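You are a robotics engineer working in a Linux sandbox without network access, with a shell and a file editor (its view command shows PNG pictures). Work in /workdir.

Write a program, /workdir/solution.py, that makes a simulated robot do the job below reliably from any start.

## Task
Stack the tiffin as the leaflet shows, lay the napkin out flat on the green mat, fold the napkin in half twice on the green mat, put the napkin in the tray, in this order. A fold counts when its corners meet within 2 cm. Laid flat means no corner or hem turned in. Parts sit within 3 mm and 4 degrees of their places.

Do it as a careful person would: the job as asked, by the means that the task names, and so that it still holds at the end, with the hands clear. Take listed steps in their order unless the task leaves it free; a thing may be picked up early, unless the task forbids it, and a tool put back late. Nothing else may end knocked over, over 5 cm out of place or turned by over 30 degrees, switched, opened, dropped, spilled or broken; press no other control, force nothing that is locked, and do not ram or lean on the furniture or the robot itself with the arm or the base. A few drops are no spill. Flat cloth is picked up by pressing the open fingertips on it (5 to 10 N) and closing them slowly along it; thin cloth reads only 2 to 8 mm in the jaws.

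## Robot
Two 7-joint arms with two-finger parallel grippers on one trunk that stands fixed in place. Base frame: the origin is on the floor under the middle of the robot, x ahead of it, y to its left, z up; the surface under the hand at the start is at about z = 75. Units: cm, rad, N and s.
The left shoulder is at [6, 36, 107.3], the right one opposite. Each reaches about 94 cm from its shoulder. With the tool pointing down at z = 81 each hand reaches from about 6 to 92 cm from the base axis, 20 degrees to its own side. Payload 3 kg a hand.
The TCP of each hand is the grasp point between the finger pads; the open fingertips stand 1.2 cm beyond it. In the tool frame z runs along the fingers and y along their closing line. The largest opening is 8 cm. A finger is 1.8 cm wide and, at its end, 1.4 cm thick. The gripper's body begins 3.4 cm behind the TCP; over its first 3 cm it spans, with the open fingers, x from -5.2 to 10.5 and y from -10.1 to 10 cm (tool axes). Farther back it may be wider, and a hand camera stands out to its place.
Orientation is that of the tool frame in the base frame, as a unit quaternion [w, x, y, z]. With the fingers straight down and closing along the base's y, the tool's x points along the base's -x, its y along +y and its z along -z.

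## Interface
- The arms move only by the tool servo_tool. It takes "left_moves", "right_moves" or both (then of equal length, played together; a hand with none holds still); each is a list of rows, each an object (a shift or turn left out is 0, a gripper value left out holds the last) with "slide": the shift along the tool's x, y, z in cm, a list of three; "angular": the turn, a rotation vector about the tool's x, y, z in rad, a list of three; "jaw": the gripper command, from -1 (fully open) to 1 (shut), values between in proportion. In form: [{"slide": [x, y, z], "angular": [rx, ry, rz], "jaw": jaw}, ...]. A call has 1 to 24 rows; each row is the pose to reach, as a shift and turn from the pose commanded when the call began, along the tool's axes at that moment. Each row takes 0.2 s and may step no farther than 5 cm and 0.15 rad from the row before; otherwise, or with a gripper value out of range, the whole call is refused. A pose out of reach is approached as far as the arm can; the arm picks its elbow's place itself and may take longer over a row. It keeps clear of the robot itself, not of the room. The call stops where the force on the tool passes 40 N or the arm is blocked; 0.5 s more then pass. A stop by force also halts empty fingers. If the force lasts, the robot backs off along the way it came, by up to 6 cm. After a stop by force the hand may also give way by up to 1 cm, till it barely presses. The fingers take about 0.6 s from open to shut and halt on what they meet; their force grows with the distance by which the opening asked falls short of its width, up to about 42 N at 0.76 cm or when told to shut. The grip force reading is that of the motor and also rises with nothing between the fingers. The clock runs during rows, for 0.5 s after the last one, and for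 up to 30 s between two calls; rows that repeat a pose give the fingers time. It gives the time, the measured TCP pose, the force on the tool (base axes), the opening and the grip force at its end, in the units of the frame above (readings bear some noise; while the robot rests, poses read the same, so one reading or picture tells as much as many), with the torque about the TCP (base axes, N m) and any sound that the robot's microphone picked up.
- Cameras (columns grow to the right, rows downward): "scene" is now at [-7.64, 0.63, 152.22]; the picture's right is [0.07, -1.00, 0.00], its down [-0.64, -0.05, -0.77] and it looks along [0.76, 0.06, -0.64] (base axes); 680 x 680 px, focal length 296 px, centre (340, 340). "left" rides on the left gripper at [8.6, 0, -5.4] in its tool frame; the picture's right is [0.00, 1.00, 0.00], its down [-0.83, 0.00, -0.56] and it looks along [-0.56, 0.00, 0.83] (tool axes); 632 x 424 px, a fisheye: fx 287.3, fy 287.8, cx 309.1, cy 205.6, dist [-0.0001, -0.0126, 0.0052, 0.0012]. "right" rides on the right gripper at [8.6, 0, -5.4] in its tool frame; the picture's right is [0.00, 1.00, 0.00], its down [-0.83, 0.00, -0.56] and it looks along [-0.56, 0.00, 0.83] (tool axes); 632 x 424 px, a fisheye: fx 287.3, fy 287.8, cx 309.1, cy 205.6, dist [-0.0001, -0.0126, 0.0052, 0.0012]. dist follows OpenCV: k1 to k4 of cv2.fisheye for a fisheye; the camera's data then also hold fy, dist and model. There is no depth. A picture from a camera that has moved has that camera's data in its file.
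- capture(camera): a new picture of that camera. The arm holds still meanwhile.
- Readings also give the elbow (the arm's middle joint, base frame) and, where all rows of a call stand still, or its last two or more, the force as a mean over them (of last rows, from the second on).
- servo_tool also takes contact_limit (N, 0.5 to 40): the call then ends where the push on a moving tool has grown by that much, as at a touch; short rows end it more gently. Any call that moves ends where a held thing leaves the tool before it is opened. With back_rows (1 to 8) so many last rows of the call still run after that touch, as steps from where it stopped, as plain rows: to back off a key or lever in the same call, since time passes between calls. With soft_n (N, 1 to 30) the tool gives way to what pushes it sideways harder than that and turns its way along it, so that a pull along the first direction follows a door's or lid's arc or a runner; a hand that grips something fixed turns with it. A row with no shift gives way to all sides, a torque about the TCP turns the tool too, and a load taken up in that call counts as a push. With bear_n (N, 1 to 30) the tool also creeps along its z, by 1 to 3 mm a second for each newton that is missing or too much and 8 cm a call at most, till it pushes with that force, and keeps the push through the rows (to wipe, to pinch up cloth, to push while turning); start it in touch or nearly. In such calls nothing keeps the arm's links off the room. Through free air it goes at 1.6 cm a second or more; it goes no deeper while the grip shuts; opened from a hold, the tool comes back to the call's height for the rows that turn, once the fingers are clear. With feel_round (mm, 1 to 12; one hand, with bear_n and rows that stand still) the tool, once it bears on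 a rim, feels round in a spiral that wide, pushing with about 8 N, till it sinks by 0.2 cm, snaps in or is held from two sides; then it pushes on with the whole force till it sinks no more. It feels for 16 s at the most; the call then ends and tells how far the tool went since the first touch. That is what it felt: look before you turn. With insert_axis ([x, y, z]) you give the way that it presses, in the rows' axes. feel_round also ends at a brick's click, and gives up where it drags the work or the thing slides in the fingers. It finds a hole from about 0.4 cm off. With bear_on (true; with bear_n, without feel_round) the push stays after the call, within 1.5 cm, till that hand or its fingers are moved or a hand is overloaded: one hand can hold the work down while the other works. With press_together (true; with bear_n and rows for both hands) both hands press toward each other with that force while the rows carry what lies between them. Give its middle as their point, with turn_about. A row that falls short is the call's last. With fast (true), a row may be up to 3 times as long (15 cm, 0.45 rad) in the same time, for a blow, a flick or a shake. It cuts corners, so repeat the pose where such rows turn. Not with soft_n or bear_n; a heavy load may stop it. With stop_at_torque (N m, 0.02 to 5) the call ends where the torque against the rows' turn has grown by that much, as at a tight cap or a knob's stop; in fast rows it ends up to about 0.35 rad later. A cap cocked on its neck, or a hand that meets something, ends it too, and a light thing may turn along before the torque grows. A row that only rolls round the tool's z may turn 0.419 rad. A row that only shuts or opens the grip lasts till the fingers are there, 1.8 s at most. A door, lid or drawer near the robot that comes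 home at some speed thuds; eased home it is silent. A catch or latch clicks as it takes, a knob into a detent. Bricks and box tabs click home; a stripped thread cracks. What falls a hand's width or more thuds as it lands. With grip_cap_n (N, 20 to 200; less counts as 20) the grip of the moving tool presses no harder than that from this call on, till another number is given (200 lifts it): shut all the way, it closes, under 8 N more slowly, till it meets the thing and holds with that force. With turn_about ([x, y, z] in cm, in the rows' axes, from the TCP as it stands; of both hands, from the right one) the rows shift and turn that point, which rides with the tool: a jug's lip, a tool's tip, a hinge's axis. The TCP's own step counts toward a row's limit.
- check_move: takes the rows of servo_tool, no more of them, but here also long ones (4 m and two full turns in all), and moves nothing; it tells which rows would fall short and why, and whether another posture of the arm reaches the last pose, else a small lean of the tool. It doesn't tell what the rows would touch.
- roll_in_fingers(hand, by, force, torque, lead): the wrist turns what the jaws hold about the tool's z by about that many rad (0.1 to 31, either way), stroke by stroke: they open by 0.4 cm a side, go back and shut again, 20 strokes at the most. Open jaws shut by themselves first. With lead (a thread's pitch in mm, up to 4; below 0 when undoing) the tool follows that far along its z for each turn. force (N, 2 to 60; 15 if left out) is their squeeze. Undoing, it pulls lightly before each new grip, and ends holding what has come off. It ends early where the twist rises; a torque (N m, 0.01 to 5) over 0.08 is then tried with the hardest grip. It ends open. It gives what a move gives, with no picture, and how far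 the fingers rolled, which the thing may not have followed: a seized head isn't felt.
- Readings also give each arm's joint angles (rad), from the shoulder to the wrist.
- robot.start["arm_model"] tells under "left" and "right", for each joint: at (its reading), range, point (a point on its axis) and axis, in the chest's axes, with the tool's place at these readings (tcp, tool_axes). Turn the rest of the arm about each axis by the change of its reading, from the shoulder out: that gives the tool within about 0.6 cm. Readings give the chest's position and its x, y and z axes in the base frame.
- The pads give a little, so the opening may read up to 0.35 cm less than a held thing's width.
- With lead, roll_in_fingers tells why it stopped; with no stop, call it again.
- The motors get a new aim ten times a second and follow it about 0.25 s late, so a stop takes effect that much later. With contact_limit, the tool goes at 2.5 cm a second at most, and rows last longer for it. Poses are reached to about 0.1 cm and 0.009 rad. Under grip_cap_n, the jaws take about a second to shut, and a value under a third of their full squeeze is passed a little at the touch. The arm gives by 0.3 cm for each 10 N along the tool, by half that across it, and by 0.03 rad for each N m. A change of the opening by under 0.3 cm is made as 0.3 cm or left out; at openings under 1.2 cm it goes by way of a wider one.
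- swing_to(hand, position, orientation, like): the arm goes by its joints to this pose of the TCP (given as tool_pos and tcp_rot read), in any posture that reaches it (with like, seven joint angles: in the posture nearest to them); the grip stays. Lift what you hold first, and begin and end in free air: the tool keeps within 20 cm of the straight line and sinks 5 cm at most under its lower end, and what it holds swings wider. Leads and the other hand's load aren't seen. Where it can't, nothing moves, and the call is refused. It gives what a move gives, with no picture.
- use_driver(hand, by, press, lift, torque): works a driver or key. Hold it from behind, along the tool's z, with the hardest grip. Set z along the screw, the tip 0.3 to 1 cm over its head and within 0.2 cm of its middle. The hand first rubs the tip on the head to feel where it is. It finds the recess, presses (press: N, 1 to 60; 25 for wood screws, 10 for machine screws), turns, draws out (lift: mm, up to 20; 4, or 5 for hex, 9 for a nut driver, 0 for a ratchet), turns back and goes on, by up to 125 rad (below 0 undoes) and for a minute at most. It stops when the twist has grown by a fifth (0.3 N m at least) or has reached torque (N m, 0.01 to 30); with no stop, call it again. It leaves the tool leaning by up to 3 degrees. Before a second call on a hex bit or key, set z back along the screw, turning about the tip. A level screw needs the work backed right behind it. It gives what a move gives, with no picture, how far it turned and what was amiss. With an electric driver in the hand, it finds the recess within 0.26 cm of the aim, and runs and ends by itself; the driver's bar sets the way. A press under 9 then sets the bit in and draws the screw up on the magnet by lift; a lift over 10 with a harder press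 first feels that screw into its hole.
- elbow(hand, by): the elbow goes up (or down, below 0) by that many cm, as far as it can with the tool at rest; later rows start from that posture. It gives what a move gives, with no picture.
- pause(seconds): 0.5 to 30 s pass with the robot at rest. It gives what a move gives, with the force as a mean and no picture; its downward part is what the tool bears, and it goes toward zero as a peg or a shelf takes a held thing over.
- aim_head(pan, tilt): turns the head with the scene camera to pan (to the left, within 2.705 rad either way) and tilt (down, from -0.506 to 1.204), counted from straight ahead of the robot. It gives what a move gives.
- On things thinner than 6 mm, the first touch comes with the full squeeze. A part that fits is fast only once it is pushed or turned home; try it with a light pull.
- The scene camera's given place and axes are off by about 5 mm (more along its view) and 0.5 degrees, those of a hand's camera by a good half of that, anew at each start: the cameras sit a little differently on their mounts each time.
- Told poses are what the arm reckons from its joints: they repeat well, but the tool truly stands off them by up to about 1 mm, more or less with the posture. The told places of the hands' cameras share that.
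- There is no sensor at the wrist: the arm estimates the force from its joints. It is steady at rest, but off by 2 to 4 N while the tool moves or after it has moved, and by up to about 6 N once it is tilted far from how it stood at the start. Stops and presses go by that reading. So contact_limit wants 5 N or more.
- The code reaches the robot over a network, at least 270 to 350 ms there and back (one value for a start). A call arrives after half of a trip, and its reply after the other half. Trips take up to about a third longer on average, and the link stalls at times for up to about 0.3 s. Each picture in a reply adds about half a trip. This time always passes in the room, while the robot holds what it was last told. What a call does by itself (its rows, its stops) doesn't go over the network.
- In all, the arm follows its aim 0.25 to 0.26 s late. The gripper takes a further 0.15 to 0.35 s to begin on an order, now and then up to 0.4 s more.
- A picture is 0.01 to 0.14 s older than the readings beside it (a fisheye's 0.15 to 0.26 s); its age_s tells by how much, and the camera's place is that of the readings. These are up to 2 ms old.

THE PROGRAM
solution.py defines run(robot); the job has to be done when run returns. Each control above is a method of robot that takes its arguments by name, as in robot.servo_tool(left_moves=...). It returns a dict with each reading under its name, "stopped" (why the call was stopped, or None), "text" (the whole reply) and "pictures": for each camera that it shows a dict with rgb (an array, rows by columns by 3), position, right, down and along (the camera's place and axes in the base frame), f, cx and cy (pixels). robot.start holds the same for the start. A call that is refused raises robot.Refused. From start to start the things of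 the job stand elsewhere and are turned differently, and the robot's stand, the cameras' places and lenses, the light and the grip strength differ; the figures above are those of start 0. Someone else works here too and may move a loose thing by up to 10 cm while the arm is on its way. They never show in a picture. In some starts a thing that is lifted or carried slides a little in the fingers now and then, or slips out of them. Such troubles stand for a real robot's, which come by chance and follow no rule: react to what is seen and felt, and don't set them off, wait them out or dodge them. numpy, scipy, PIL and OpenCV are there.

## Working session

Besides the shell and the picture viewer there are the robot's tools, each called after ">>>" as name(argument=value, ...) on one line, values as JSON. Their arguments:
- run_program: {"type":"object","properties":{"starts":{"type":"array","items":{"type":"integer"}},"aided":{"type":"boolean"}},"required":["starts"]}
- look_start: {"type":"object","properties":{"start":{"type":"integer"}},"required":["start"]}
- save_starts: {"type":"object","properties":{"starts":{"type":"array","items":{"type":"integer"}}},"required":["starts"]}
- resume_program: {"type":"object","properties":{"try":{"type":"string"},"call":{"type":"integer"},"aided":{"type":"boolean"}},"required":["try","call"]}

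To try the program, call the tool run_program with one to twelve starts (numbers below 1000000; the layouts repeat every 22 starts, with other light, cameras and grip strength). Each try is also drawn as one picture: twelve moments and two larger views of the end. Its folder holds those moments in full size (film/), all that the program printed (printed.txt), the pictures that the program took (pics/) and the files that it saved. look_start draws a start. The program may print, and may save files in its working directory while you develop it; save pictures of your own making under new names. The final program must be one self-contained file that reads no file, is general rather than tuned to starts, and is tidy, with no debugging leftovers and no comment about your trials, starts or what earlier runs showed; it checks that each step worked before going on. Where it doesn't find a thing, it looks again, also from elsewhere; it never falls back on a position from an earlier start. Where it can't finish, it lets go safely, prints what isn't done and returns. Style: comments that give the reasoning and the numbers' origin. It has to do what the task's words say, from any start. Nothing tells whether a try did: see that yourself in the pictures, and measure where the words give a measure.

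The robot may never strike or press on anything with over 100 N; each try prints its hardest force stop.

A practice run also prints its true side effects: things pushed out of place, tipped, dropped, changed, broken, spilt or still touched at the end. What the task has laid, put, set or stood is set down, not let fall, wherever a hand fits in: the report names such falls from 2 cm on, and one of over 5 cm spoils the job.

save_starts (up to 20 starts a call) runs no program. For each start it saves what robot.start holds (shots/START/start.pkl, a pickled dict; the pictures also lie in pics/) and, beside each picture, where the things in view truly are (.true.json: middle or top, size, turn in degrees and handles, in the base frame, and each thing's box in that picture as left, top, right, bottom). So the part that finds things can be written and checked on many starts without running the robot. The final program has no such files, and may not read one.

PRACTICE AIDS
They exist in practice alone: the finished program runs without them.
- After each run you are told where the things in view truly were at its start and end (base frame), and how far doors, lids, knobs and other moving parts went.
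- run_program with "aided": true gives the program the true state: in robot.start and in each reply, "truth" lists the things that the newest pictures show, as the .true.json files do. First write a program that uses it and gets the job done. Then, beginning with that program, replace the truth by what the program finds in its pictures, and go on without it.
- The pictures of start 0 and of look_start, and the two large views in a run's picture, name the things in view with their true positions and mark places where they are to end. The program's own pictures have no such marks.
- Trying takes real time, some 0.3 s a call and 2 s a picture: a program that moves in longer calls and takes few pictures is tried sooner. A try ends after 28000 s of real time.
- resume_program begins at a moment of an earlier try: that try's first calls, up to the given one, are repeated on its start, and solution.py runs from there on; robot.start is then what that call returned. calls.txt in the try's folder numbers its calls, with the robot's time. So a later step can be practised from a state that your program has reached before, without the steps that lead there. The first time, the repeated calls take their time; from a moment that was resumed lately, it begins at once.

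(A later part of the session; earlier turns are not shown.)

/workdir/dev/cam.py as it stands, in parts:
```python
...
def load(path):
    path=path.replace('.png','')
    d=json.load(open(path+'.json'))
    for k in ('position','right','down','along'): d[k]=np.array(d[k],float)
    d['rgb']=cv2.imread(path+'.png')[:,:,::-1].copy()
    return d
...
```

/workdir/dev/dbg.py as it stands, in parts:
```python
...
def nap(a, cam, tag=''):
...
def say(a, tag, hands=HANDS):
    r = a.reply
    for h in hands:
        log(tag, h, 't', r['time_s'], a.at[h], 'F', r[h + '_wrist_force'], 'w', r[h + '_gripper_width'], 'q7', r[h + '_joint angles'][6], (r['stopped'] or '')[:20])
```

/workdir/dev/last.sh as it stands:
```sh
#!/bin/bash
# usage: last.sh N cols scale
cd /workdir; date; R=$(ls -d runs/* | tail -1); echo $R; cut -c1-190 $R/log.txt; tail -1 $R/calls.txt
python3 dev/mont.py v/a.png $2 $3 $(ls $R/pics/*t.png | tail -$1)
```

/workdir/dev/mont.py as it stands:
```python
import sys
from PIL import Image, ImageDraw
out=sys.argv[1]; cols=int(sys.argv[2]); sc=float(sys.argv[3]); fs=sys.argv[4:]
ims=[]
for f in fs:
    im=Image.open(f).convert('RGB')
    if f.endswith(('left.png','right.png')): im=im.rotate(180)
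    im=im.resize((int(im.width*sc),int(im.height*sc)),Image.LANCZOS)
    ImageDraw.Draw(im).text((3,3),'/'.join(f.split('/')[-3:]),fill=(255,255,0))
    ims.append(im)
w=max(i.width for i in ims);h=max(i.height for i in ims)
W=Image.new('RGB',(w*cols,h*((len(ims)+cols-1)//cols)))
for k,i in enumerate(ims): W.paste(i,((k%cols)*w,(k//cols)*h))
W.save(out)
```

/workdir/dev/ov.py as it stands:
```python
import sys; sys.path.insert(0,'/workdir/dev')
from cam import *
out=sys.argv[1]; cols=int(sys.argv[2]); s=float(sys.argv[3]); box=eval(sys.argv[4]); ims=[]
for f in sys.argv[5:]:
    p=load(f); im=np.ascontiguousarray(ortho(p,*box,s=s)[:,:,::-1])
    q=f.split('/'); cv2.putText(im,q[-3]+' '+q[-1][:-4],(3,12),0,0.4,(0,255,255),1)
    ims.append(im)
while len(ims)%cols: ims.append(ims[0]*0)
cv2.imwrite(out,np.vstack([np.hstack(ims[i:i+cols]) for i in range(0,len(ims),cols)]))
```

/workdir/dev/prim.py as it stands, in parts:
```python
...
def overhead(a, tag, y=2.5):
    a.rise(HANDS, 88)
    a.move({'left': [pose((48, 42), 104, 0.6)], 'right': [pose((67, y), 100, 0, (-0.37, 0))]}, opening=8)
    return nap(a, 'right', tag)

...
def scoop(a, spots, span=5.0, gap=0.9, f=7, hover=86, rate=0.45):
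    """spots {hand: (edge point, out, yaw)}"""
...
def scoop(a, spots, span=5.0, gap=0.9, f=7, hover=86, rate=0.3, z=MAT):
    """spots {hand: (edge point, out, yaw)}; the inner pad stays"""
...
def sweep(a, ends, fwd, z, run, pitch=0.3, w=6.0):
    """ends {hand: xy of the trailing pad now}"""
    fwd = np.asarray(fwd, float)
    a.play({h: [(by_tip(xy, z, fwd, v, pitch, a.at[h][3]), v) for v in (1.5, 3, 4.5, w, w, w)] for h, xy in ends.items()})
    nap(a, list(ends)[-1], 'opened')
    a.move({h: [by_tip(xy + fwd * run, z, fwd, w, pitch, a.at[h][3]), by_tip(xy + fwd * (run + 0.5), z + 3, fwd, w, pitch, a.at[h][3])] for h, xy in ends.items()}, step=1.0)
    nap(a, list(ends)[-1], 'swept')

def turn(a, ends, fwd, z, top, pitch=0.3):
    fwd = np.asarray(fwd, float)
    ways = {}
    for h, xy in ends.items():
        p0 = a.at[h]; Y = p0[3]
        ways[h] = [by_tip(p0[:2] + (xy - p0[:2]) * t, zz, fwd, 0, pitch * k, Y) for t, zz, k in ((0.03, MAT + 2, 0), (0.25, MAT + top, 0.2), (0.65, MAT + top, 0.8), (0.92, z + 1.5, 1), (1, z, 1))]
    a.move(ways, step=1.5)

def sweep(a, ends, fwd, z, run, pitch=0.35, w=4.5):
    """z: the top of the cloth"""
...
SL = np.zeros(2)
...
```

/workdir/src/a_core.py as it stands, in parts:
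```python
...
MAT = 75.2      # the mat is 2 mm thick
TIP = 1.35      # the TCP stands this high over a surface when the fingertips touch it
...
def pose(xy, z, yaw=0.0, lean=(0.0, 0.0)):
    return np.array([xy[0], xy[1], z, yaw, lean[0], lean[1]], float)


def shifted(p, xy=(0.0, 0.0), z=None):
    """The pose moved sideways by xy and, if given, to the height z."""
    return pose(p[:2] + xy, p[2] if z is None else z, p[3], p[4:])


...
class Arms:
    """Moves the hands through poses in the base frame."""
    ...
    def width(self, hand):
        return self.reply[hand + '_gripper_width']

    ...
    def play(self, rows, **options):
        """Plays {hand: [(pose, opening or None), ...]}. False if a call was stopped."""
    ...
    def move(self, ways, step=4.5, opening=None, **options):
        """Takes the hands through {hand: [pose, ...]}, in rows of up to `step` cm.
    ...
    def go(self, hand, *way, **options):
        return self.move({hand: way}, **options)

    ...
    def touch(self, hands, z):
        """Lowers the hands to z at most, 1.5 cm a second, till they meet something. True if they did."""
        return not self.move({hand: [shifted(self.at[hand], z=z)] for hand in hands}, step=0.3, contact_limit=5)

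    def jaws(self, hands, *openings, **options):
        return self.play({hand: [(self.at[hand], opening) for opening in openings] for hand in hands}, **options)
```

View /workdir/start0/pics/000_scene.png

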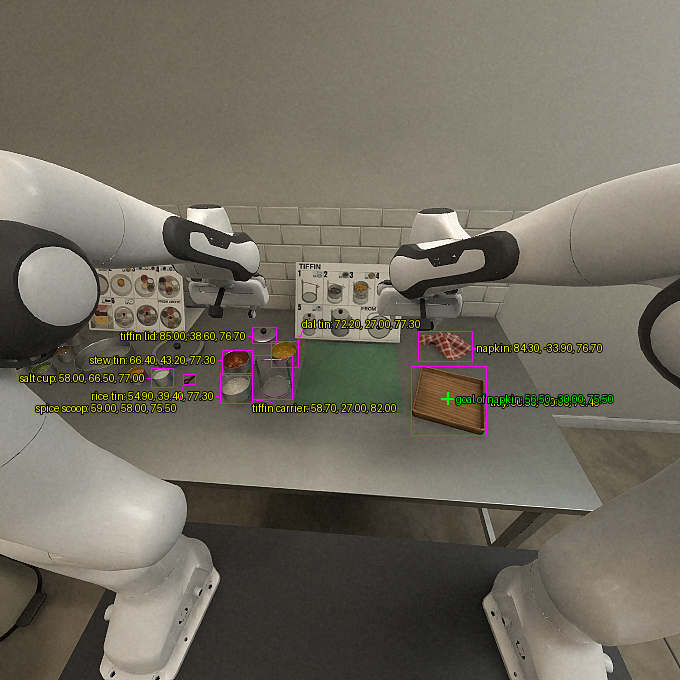

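```bash
cd /workdir && ls runs/032_start2/pics | tail -12; ls runs/033_start2/pics | tail -12; cat runs/032_start2/log.txt | cut -c1-220; cat runs/033_start2/log.txt | cut -c1-220; python3 dev/mont.py v/a.png 3 0.8 $(ls runs/032_start2/pics/*t.png | tail -3) $(ls runs/033_start2/pics/*t.png | tail -6); python3 -c "
import json
d=json.load(open('shots/0/pics/000_scene.true.json'))
print(d if not isinstance(d,dict) else d.keys())" | cut -c1-5000; nproc
```

```text
142_right.json
142_right.png
144_right.json
144_right.png
146_right.json
146_right.png
148_right.json
148_right.png
153_right.json
153_right.png
156_right.json
156_right.png
163_right.json
163_right.png
165_right.json
165_right.png
167_right.json
167_right.png
169_right.json
169_right.png
174_right.json
174_right.png
177_right.json
177_right.png
   NAP flat [[80.0, 13.1, 76.6], [53.7, 13.8, 75.3], [53.9, -13.4, 75.5], [80.9, -12.3, 75.9]] open 0.97 top 76.6 sides [26.3 27.2 27.  25.4]
scoop left t 235.4 [59.84 10.33 76.56  1.56 -0.01  0.  ] F [-6.7, -1.0, 8.2] w 0.22 q7 1.83 
scoop right t 235.4 [59.95 -9.75 76.54  1.58 -0.01 -0.  ] F [-5.9, 0.1, 8.3] w 0.29 q7 -0.99 
   NAP scooped [[79.9, 13.3, 76.5], [59.7, 13.2, 75.6], [58.1, -11.4, 75.9], [80.5, -12.6, 75.9]] open 0.78 top 78.1 sides [20.2 24.7 22.4 25.9]
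   NAP turned [[79.9, 13.3, 76.5], [74.0, 13.2, 76.5], [72.8, -12.5, 76.4], [80.5, -12.6, 75.9]] open 0.46 top 78.9 sides [ 5.9 25.7  7.7 25.9]
   NAP opened [[79.9, 13.3, 76.5], [74.3, 13.1, 75.5], [73.9, -13.1, 76.3], [80.5, -12.6, 76.0]] open 0.44 top 78.0 sides [ 5.7 26.2  6.6 25.9]
   NAP swept [[80.3, 13.3, 76.3], [76.8, 13.2, 76.3], [79.2, -12.2, 76.9], [80.5, -12.6, 76.0]] open 0.45 top 78.0 sides [ 3.5 25.5  1.6 25.9]
   NAP patted [[80.5, 13.5, 76.2], [81.3, 12.9, 77.3], [80.2, -12.8, 75.7], [80.7, -12.5, 75.3]] open 0.47 top 77.3 sides [ 1.5 25.8  0.7 26. ]
   NAP half [[80.5, 13.5, 76.2], [81.3, 12.9, 77.3], [80.2, -12.8, 75.7], [80.7, -12.5, 75.3]] open 0.47 top 77.3 sides [ 1.5 25.8  0.7 26. ]
scoop right t 269.0 [75.14 -6.95 76.57 -0.   -0.   -0.01] F [-1.2, -4.9, 10.1] w 0.43 q7 0.38 
   NAP scooped [[80.5, 13.5, 76.2], [81.3, 12.9, 77.3], [78.2, -10.7, 75.3], [79.5, -10.1, 75.7]] open 0.41 top 78.0 sides [ 1.5 23.9  1.5 23.6]
   NAP turned [[80.4, 13.5, 76.2], [81.2, 12.9, 77.4], [78.4, 3.1, 76.5], [78.3, 3.0, 76.0]] open 0.26 top 79.7 sides [ 1.6 10.2  0.5 10.7]
   NAP opened [[80.4, 13.5, 76.2], [81.2, 12.8, 77.4], [78.8, 3.3, 76.4], [78.3, 3.1, 76.0]] open 0.25 top 79.1 sides [ 1.6  9.8  0.7 10.6]
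   NAP swept [[80.4, 13.5, 76.2], [81.2, 12.8, 77.4], [80.3, 9.8, 78.5], [78.9, 5.0, 76.6]] open 0.25 top 79.7 sides [1.6 3.3 5.3 8.6]
   NAP patted [[80.5, 13.5, 76.2], [81.2, 12.8, 77.4], [80.3, 9.5, 78.3], [79.3, 5.7, 77.3]] open 0.25 top 79.7 sides [1.6 3.5 4.1 8. ]
   NAP quarter [[80.5, 13.5, 76.2], [81.2, 12.8, 77.4], [80.3, 9.5, 78.3], [79.3, 5.7, 77.3]] open 0.25 top 79.7 sides [1.6 3.5 4.1 8. ]
dict_keys(['time_s', 'things'])
2
```

View /workdir/v/a.png

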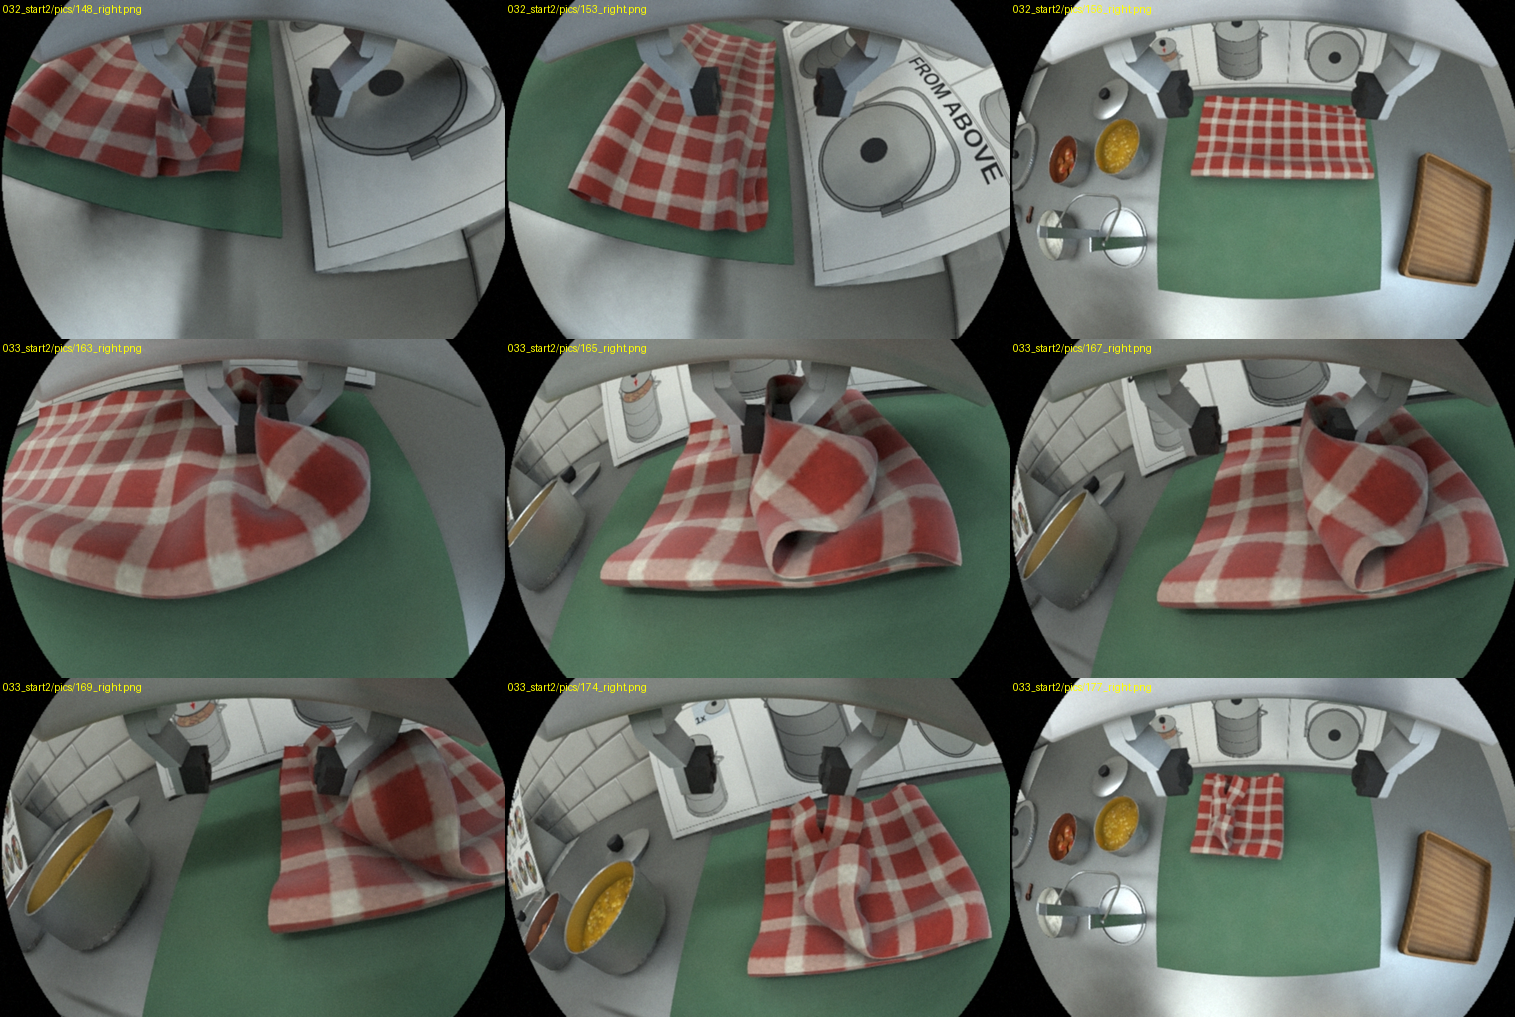

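```bash
cd /workdir && python3 dev/ov.py v/a.png 2 24 "(62,86,-18,18)" runs/032_start2/pics/156_right.png runs/021_start2/pics/109_right.png; cut -c1-200 runs/021_start2/log.txt; cat > dev/x1.py <<'EOF'

def run(robot):
    a = Arms(robot)
    h = 'right'
    e = np.array([75.0, -13.15]); out = np.array([0, -1.0])
    a.go(h, pose((70, -8), 88, 0))
    scoop(a, {h: (e, out, 0)}, span=3.5, rate=0.3)
    nap(a, h, 'scooped')
    a.go(h, shifted(a.at[h], (0, 1.0), 80), step=1.0); say(a, 'up', [h])
    nap(a, h, 'up')
    fwd = -out; SL[:] = 0.2, 0
    turn(a, {h: np.array([75.0, 13.2 - 4.0])}, fwd, 77.2, 8); say(a, 'turned', [h])
    nap(a, h, 'turned')
    sweep(a, {h: np.array([75.0, 13.2 - 4.0])}, fwd, 76.0, 3.0)
    overhead(a, 'quarter')
EOF
cat > dev/mk.sh <<'EOF'
#!/bin/bash
cd /workdir; cat src/a_core.py dev/dbg.py dev/prim.py dev/${1:-x1}.py > solution.py
EOF
chmod +x dev/mk.sh; dev/mk.sh
```

```text
   NAP over [[69.8, 15.3, 75.3], [71.3, 13.0, 75.4], [66.0, 3.5, 76.2], [66.4, 4.8, 77.6]] open 0.25 top 80.0 sides [ 2.7 10.9  2.  11.3]
   NAP opened [[69.8, 15.3, 75.3], [71.3, 13.0, 75.4], [66.7, 4.4, 77.7], [65.7, 5.6, 77.6]] open 0.25 top 78.9 sides [ 2.7 10.   1.6 10.8]
   NAP swept [[69.8, 15.3, 75.3], [72.2, 13.0, 75.3], [70.3, 15.0, 78.5], [68.3, 11.4, 78.3]] open 0.26 top 78.5 sides [3.3 4.2 4.1 5.1]
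   NAP quarter [[69.8, 15.3, 75.3], [72.4, 12.9, 75.3], [70.7, 16.2, 75.9], [68.8, 12.5, 77.1]] open 0.27 top 77.5 sides [3.5 3.8 4.3 3.5]
```

View /workdir/v/a.png

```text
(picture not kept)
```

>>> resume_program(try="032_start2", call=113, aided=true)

```text
start 2: the program ran to its end; ended at 292 s after 21 calls; force stops 0; side effects: none; picture: runs/035_start2/film.png
truly, at the start (base frame, cm): rice tin middle [56.4, 43.0, 77.3], turned -68.0 degrees; dal tin middle [72.5, 27.0, 77.3], turned -90.0 degrees; stew tin middle [70.7, 41.3, 77.3], turned -95.0 degrees; tiffin lid middle [84.5, 35.0, 76.7], turned -77.0 degrees; napkin middle [84.3, -33.9, 76.7], its own corners [[83.0, -24.0, 75.3], [88.5, -30.8, 75.1], [91.6, -40.3, 75.1], [76.8, -33.1, 75.1]], 26% lying open; green mat top [66.5, 2.5, 75.2], turned 90.0 degrees; tray top [59.4, -30.8, 75.5], turned -108.0 degrees; tray middle [59.4, -30.8, 76.4], turned -108.0 degrees; tiffin carrier middle [58.7, 27.0, 82.0], turned -90.0 degrees
truly, at the end (base frame, cm): rice tin middle [56.4, 43.0, 77.3], turned -68.0 degrees; dal tin middle [72.5, 27.0, 77.3], turned -90.0 degrees; stew tin middle [70.7, 41.3, 77.3], turned -95.0 degrees; tiffin lid middle [84.5, 35.0, 76.7], turned -77.0 degrees; napkin middle [74.6, 7.5, 75.8], its own corners [[80.6, 13.5, 76.1], [81.5, 12.5, 77.1], [80.2, 14.9, 77.5], [74.2, 4.2, 76.1]], 25% lying open; green mat top [66.5, 2.5, 75.2], turned 90.0 degrees; tray top [59.4, -30.8, 75.5], turned -108.0 degrees; tiffin leaflet middle [93.7, 4.5, 88.3], turned -90.0 degrees; tiffin carrier middle [58.7, 27.0, 82.0], turned -90.0 degrees; spice scoop middle [59.0, 58.0, 75.5], turned -20.0 degrees; salt cup middle [58.0, 66.5, 77.0], turned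 -90.0 degrees; tray middle [59.4, -30.8, 76.4], turned -108.0 degrees; turmeric cup middle [58.0, 75.5, 77.0], turned -90.0 degrees
```

```bash
cd /workdir && dev/last.sh 7 4 0.7
```

```text
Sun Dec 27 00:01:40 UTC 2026
runs/035_start2
scoop right t 268.5 [75.12 -9.83 76.59 -0.    0.   -0.01] F [0.2, -3.9, 7.7] w 0.37 q7 0.34 
   NAP scooped [[80.5, 13.5, 76.1], [81.2, 12.7, 77.2], [77.4, -12.8, 77.1], [78.9, -12.6, 76.6]] open 0.44 top 78.6 sides [ 1.5 25.8  1.6 26.2]
up right t 270.5 [74.88 -8.67 79.55 -0.   -0.   -0.01] F [-0.8, 0.4, -1.8] w 0.2 q7 0.36 
   NAP up [[80.5, 13.5, 76.1], [81.2, 12.6, 77.2], [78.1, -12.4, 78.8], [78.0, -12.4, 76.3]] open 0.43 top 81.0 sides [ 1.6 25.2  2.5 26. ]
turned right t 275.7 [74.85  8.82 78.61 -0.    0.2   0.3 ] F [-0.9, -0.1, 2.1] w 0.2 q7 0.42 
   NAP turned [[80.5, 13.5, 76.1], [81.2, 12.5, 77.3], [77.4, 5.3, 78.3], [74.0, 3.4, 76.2]] open 0.24 top 80.9 sides [ 1.7  8.2  4.4 12. ]
   NAP opened [[80.5, 13.5, 76.1], [81.5, 12.5, 77.2], [80.1, 14.9, 77.5], [74.7, 4.0, 77.2]] open 0.25 top 79.0 sides [ 1.8  2.8 12.2 11.2]
   NAP swept [[80.5, 13.5, 76.1], [81.5, 12.5, 77.2], [80.1, 14.9, 77.6], [74.1, 4.3, 76.1]] open 0.25 top 78.6 sides [ 1.8  2.8 12.3 11.2]
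   NAP patted [[80.6, 13.5, 76.1], [81.5, 12.5, 77.1], [80.2, 14.9, 77.5], [74.2, 4.2, 76.1]] open 0.25 top 78.4 sides [ 1.7  2.8 12.3 11.3]
   NAP quarter [[80.6, 13.5, 76.1], [81.5, 12.5, 77.1], [80.2, 14.9, 77.5], [74.2, 4.2, 76.1]] open 0.25 top 78.4 sides [ 1.7  2.8 12.3 11.3]
134 291.3 s capture
```

View /workdir/v/a.png

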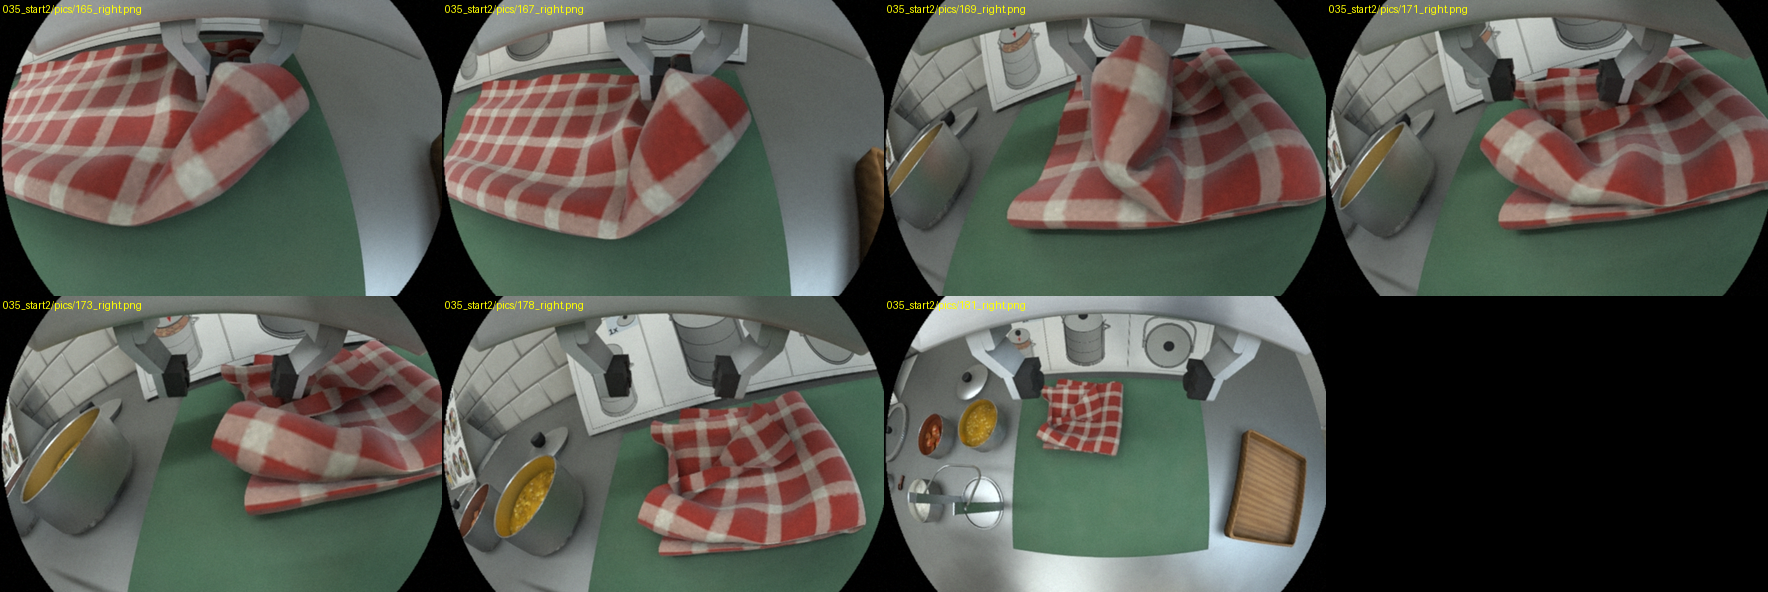

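```bash
cd /workdir && cat >> dev/prim.py <<'EOF'

def pinch(a, spots, span=7.0, f=8, hover=86, rate=0.4, z=MAT):
    """spots {hand: (xy, yaw)}"""
    hands = list(spots)
    a.move({h: [pose(xy, max(hover, a.at[h][2] - 6), y), pose(xy, z + TIP + 1.5, y)] for h, (xy, y) in spots.items()}, opening=span)
    a.touch(hands, z + TIP - 0.6)
    a.jaws(hands, None, None, None, bear_n=f)
    for k in range(4):
        ws = list(np.arange(max(a.width(h) for h in hands) - rate, 1.3, -rate))[:21] + [0] * 3
        ok = a.play({h: [(shifted(a.at[h], (0.03 * (i % 2), 0)), v) for i, v in enumerate(ws)] for h in hands}, bear_n=f)
        say(a, 'pinch', hands)
        if ok:
            break
EOF
cat > dev/x1.py <<'EOF'

def run(robot):
    a = Arms(robot)
    h = 'right'
    a.go(h, pose((70, -2), 88, 0))
    pinch(a, {h: ((74.5, 0.3), 0)}, span=7.0, f=9)
    nap(a, h, 'pinched')
    a.go(h, shifted(a.at[h], (-1, 0), 81), step=1.0); say(a, 'up', [h])
    nap(a, h, 'up')
    a.go(h, shifted(a.at[h], (-3, 0), 92), step=2.0); say(a, 'up', [h])
    nap(a, h, 'up')
    a.go('left', pose((45, 25), 95, 0.0), pose((42, 12), 84, -0.4, (0.6, -0.25)))
    nap(a, 'left', 'side')
EOF
dev/mk.sh
```

```text
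(no output)
```

>>> resume_program(try="032_start2", call=113, aided=true)

```text
start 2: the program ran to its end; ended at 282 s after 12 calls; force stops 0; side effects: tf napkin is still touched; picture: runs/036_start2/film.png
truly, at the start (base frame, cm): rice tin middle [56.4, 43.0, 77.3], turned -68.0 degrees; dal tin middle [72.5, 27.0, 77.3], turned -90.0 degrees; stew tin middle [70.7, 41.3, 77.3], turned -95.0 degrees; tiffin lid middle [84.5, 35.0, 76.7], turned -77.0 degrees; napkin middle [84.3, -33.9, 76.7], its own corners [[83.0, -24.0, 75.3], [88.5, -30.8, 75.1], [91.6, -40.3, 75.1], [76.8, -33.1, 75.1]], 26% lying open; green mat top [66.5, 2.5, 75.2], turned 90.0 degrees; tray top [59.4, -30.8, 75.5], turned -108.0 degrees; tray middle [59.4, -30.8, 76.4], turned -108.0 degrees; tiffin carrier middle [58.7, 27.0, 82.0], turned -90.0 degrees
truly, at the end (base frame, cm): rice tin middle [56.4, 43.0, 77.3], turned -68.0 degrees; dal tin middle [72.5, 27.0, 77.3], turned -90.0 degrees; stew tin middle [70.7, 41.3, 77.3], turned -95.0 degrees; tiffin lid middle [84.5, 35.0, 76.7], turned -77.0 degrees; napkin middle [71.4, 0.3, 82.9], its own corners [[75.2, 11.6, 75.3], [74.9, 2.6, 79.5], [75.9, -1.1, 79.8], [72.8, -12.7, 75.4]], 18% lying open; green mat top [66.5, 2.5, 75.2], turned 90.0 degrees; tray top [59.4, -30.8, 75.5], turned -108.0 degrees; tiffin carrier middle [58.7, 27.0, 82.0], turned -90.0 degrees; tiffin leaflet middle [93.7, 4.5, 88.3], turned -90.0 degrees; tray middle [59.4, -30.8, 76.4], turned -108.0 degrees
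```

```bash
cd /workdir && dev/last.sh 4 2 1.0
```

```text
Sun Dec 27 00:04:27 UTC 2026
runs/036_start2
pinch right t 269.9 [74.68  0.31 76.59  0.    0.01  0.  ] F [0.6, -0.1, 8.2] w 0.2 q7 0.47 
   NAP pinched [[80.5, 13.5, 76.1], [81.1, 10.6, 76.5], [79.8, -9.9, 75.5], [80.5, -12.6, 75.5]] open 0.41 top 79.0 sides [ 3.  20.6  2.8 26.1]
up right t 272.2 [73.57  0.32 80.4   0.    0.    0.  ] F [0.9, 0.1, -0.7] w 0.2 q7 0.47 
   NAP up [[80.5, 13.5, 76.2], [81.2, 8.9, 76.3], [80.0, -9.0, 75.5], [80.5, -12.6, 75.5]] open 0.41 top 80.5 sides [ 4.7 18.   3.6 26.1]
up right t 275.1 [70.63  0.27 92.    0.    0.    0.  ] F [0.5, -0.2, -1.2] w 0.2 q7 0.49 
   NAP up [[75.2, 11.6, 75.3], [75.0, 2.5, 79.5], [75.9, -1.2, 79.8], [72.8, -12.7, 75.4]] open 0.18 top 92.1 sides [10.   3.8 12.7 24.4]
   NAP side [[75.2, 11.6, 75.3], [74.9, 2.6, 79.5], [75.9, -1.1, 79.8], [72.8, -12.7, 75.4]] open 0.18 top 92.1 sides [ 9.9  3.8 12.8 24.4]
125 282.2 s capture
```

View /workdir/v/a.png

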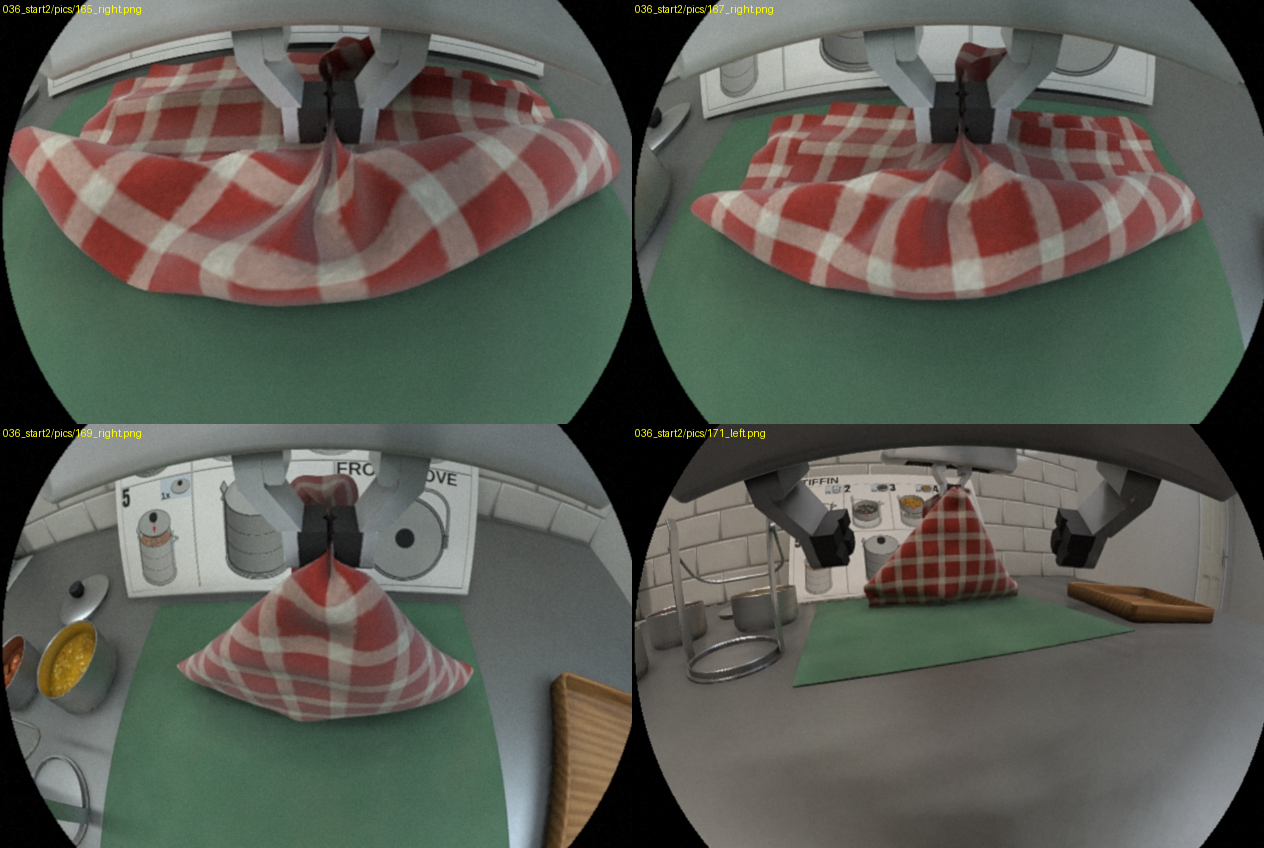

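```bash
cd /workdir && cat > dev/x1.py <<'EOF'

def run(robot):
    a = Arms(robot)
    h = 'right'
    e = np.array([78.0, -12.8]); out = np.array([0, -1.0])
    a.go(h, pose((70, -8), 88, 0))
    scoop(a, {h: (e, out, 0)}, span=6.2, rate=0.3)
    nap(a, h, 'scooped')
    fwd = -out; SL[:] = 0.28, 0
    end = np.array([78.3, 13.3 - 6.7])
    turn(a, {h: end}, fwd, 77.2, 7); say(a, 'turned', [h])
    nap(a, h, 'turned')
    sweep(a, {h: end}, fwd, 76.0, 4.7); say(a, 'swept', [h])
    overhead(a, 'quarter')
EOF
dev/mk.sh
```

```text
(no output)
```

>>> resume_program(try="032_start2", call=113, aided=true)

```text
start 2: the program ran to its end; ended at 291 s after 19 calls; force stops 0; side effects: none; picture: runs/037_start2/film.png
truly, at the start (base frame, cm): rice tin middle [56.4, 43.0, 77.3], turned -68.0 degrees; dal tin middle [72.5, 27.0, 77.3], turned -90.0 degrees; stew tin middle [70.7, 41.3, 77.3], turned -95.0 degrees; tiffin lid middle [84.5, 35.0, 76.7], turned -77.0 degrees; napkin middle [84.3, -33.9, 76.7], its own corners [[83.0, -24.0, 75.3], [88.5, -30.8, 75.1], [91.6, -40.3, 75.1], [76.8, -33.1, 75.1]], 26% lying open; green mat top [66.5, 2.5, 75.2], turned 90.0 degrees; tray top [59.4, -30.8, 75.5], turned -108.0 degrees; tray middle [59.4, -30.8, 76.4], turned -108.0 degrees; tiffin carrier middle [58.7, 27.0, 82.0], turned -90.0 degrees
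truly, at the end (base frame, cm): rice tin middle [56.4, 43.0, 77.3], turned -68.0 degrees; dal tin middle [72.5, 27.0, 77.3], turned -90.0 degrees; stew tin middle [70.7, 41.3, 77.3], turned -95.0 degrees; tiffin lid middle [84.5, 35.0, 76.7], turned -77.0 degrees; napkin middle [75.2, 7.0, 76.0], its own corners [[80.7, 13.5, 76.0], [81.6, 12.8, 76.9], [80.5, 13.0, 76.2], [80.7, 9.1, 76.0]], 24% lying open; green mat top [66.5, 2.5, 75.2], turned 90.0 degrees; tray top [59.4, -30.8, 75.5], turned -108.0 degrees; tiffin leaflet middle [93.7, 4.5, 88.3], turned -90.0 degrees; tiffin carrier middle [58.7, 27.0, 82.0], turned -90.0 degrees; spice scoop middle [59.0, 58.0, 75.5], turned -20.0 degrees; salt cup middle [58.0, 66.5, 77.0], turned -90.0 degrees; tray middle [59.4, -30.8, 76.4], turned -108.0 degrees; turmeric cup middle [58.0, 75.5, 77.0], turned -90.0 degrees
```

```bash
cd /workdir && dev/last.sh 6 3 0.85
```

```text
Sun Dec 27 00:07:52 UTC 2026
runs/037_start2
scoop right t 270.3 [78.13 -6.86 76.6  -0.01 -0.   -0.01] F [0.2, -6.0, 8.5] w 0.26 q7 0.38 
   NAP scooped [[80.6, 13.5, 76.1], [81.3, 12.8, 77.3], [79.8, -6.8, 78.3], [80.4, -8.0, 75.3]] open 0.42 top 78.6 sides [ 1.6 19.7  3.3 21.5]
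turned right t 274.9 [77.65  6.45 78.05 -0.01  0.27  0.3 ] F [-0.3, -0.7, 0.6] w 0.26 q7 0.4 
   NAP turned [[80.5, 13.5, 76.1], [81.3, 12.8, 77.3], [78.8, 5.9, 80.1], [80.2, 6.7, 76.4]] open 0.25 top 80.1 sides [1.6 7.9 4.  6.8]
   NAP opened [[80.5, 13.5, 76.1], [81.3, 12.8, 77.3], [80.8, 7.7, 78.6], [81.0, 6.9, 76.3]] open 0.24 top 79.6 sides [1.6 5.3 2.4 6.6]
   NAP swept [[80.5, 13.5, 76.1], [81.3, 12.8, 77.3], [79.9, 13.3, 76.6], [80.7, 9.1, 76.2]] open 0.24 top 78.7 sides [1.6 1.6 4.3 4.4]
   NAP patted [[80.7, 13.5, 76.0], [81.6, 12.8, 76.9], [80.5, 13.0, 76.2], [80.7, 9.1, 76.0]] open 0.24 top 78.7 sides [1.5 1.3 3.9 4.4]
swept right t 286.1 [77.96 10.01 83.87 -0.    0.28  0.35] F [-0.1, -0.2, 0.5] w 4.46 q7 0.44 
   NAP quarter [[80.7, 13.5, 76.0], [81.6, 12.8, 76.9], [80.5, 13.0, 76.2], [80.7, 9.1, 76.0]] open 0.24 top 78.7 sides [1.5 1.3 3.9 4.4]
132 290.7 s capture
```

View /workdir/v/a.png

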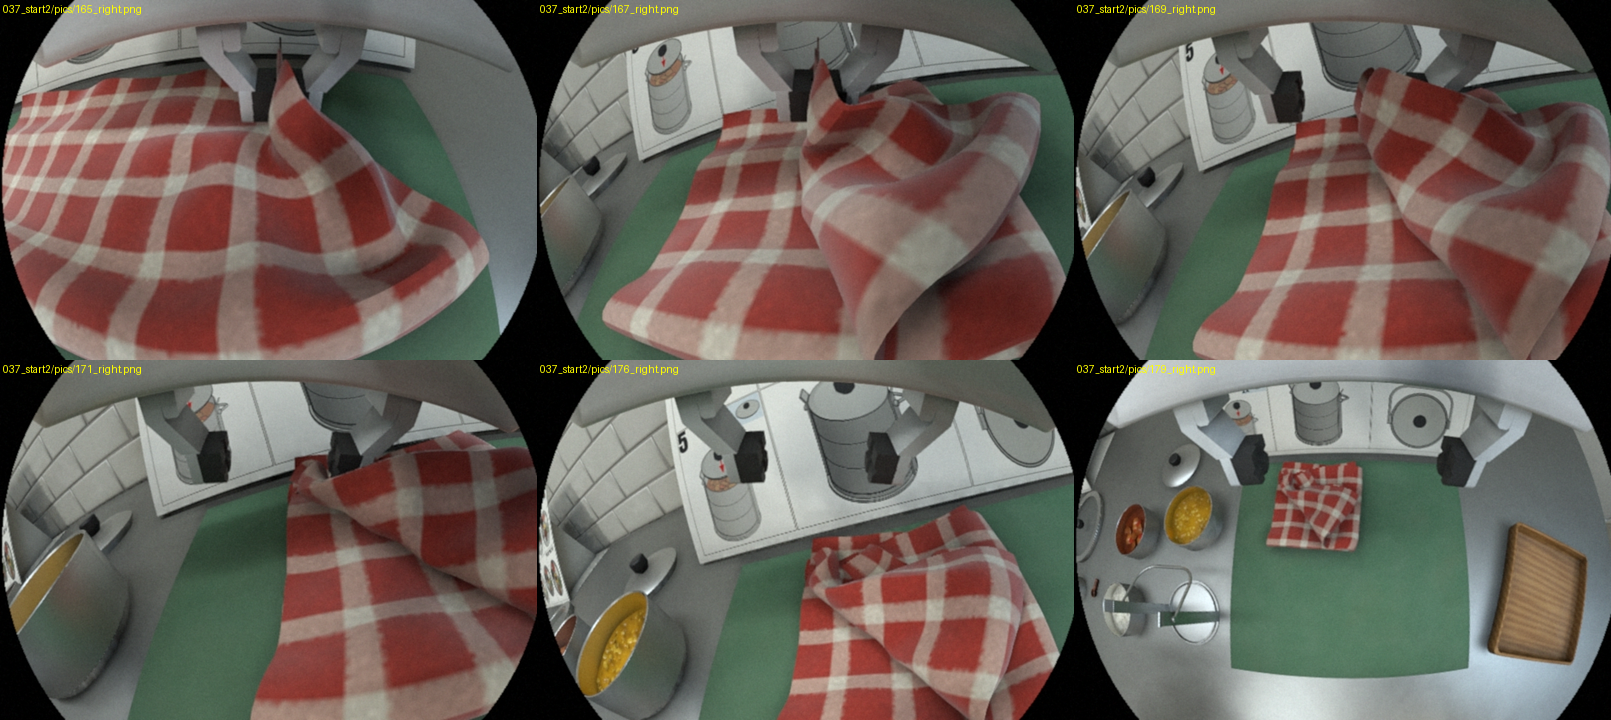

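```bash
cd /workdir && python3 dev/ov.py v/a.png 4 22 "(64,85,-4,17)" runs/033_start2/pics/177_right.png runs/035_start2/pics/181_right.png runs/037_start2/pics/179_right.png $(ls runs/034_start2/pics/*right.png | tail -1); tail -3 runs/033_start2/calls.txt; ls runs/028_start2/pics/*t.png | tail -8; cut -c1-180 runs/028_start2/log.txt;  python3 dev/mont.py v/b.png 4 0.7 $(ls runs/028_start2/pics/*t.png | tail -8)
```

```text
129 286.9 s servo_tool
130 289.2 s servo_tool
131 289.5 s capture
runs/028_start2/pics/152_right.png
runs/028_start2/pics/154_right.png
runs/028_start2/pics/158_right.png
runs/028_start2/pics/162_right.png
   NAP fwd [[70.0, -4.1, 76.2], [74.4, -1.7, 76.1], [58.3, -4.2, 83.2], [57.9, -4.5, 83.8]] open 0.33 top 85.9 sides [ 5.  17.8  0.8 14.3]
   NAP back [[70.2, -4.1, 75.8], [74.7, -1.7, 76.1], [73.7, -3.9, 77.1], [73.1, -4.3, 77.9]] open 0.24 top 80.2 sides [5.1 2.6 1.1 3.6]
pulled right t 258.5 [70.47  0.44 76.66  1.57 -0.    0.  ] F [2.8, 0.8, 5.0] w 6.46 q7 -0.97 
   NAP rel [[70.8, -4.4, 75.6], [73.8, -2.0, 76.1], [72.9, -4.3, 75.7], [71.4, -4.9, 76.0]] open 0.24 top 79.0 sides [3.9 2.5 1.6 0.9]
   NAP end [[70.8, -4.4, 75.6], [73.8, -2.0, 76.1], [72.9, -4.3, 75.7], [71.4, -4.9, 76.0]] open 0.24 top 79.0 sides [3.9 2.5 1.6 0.9]
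```

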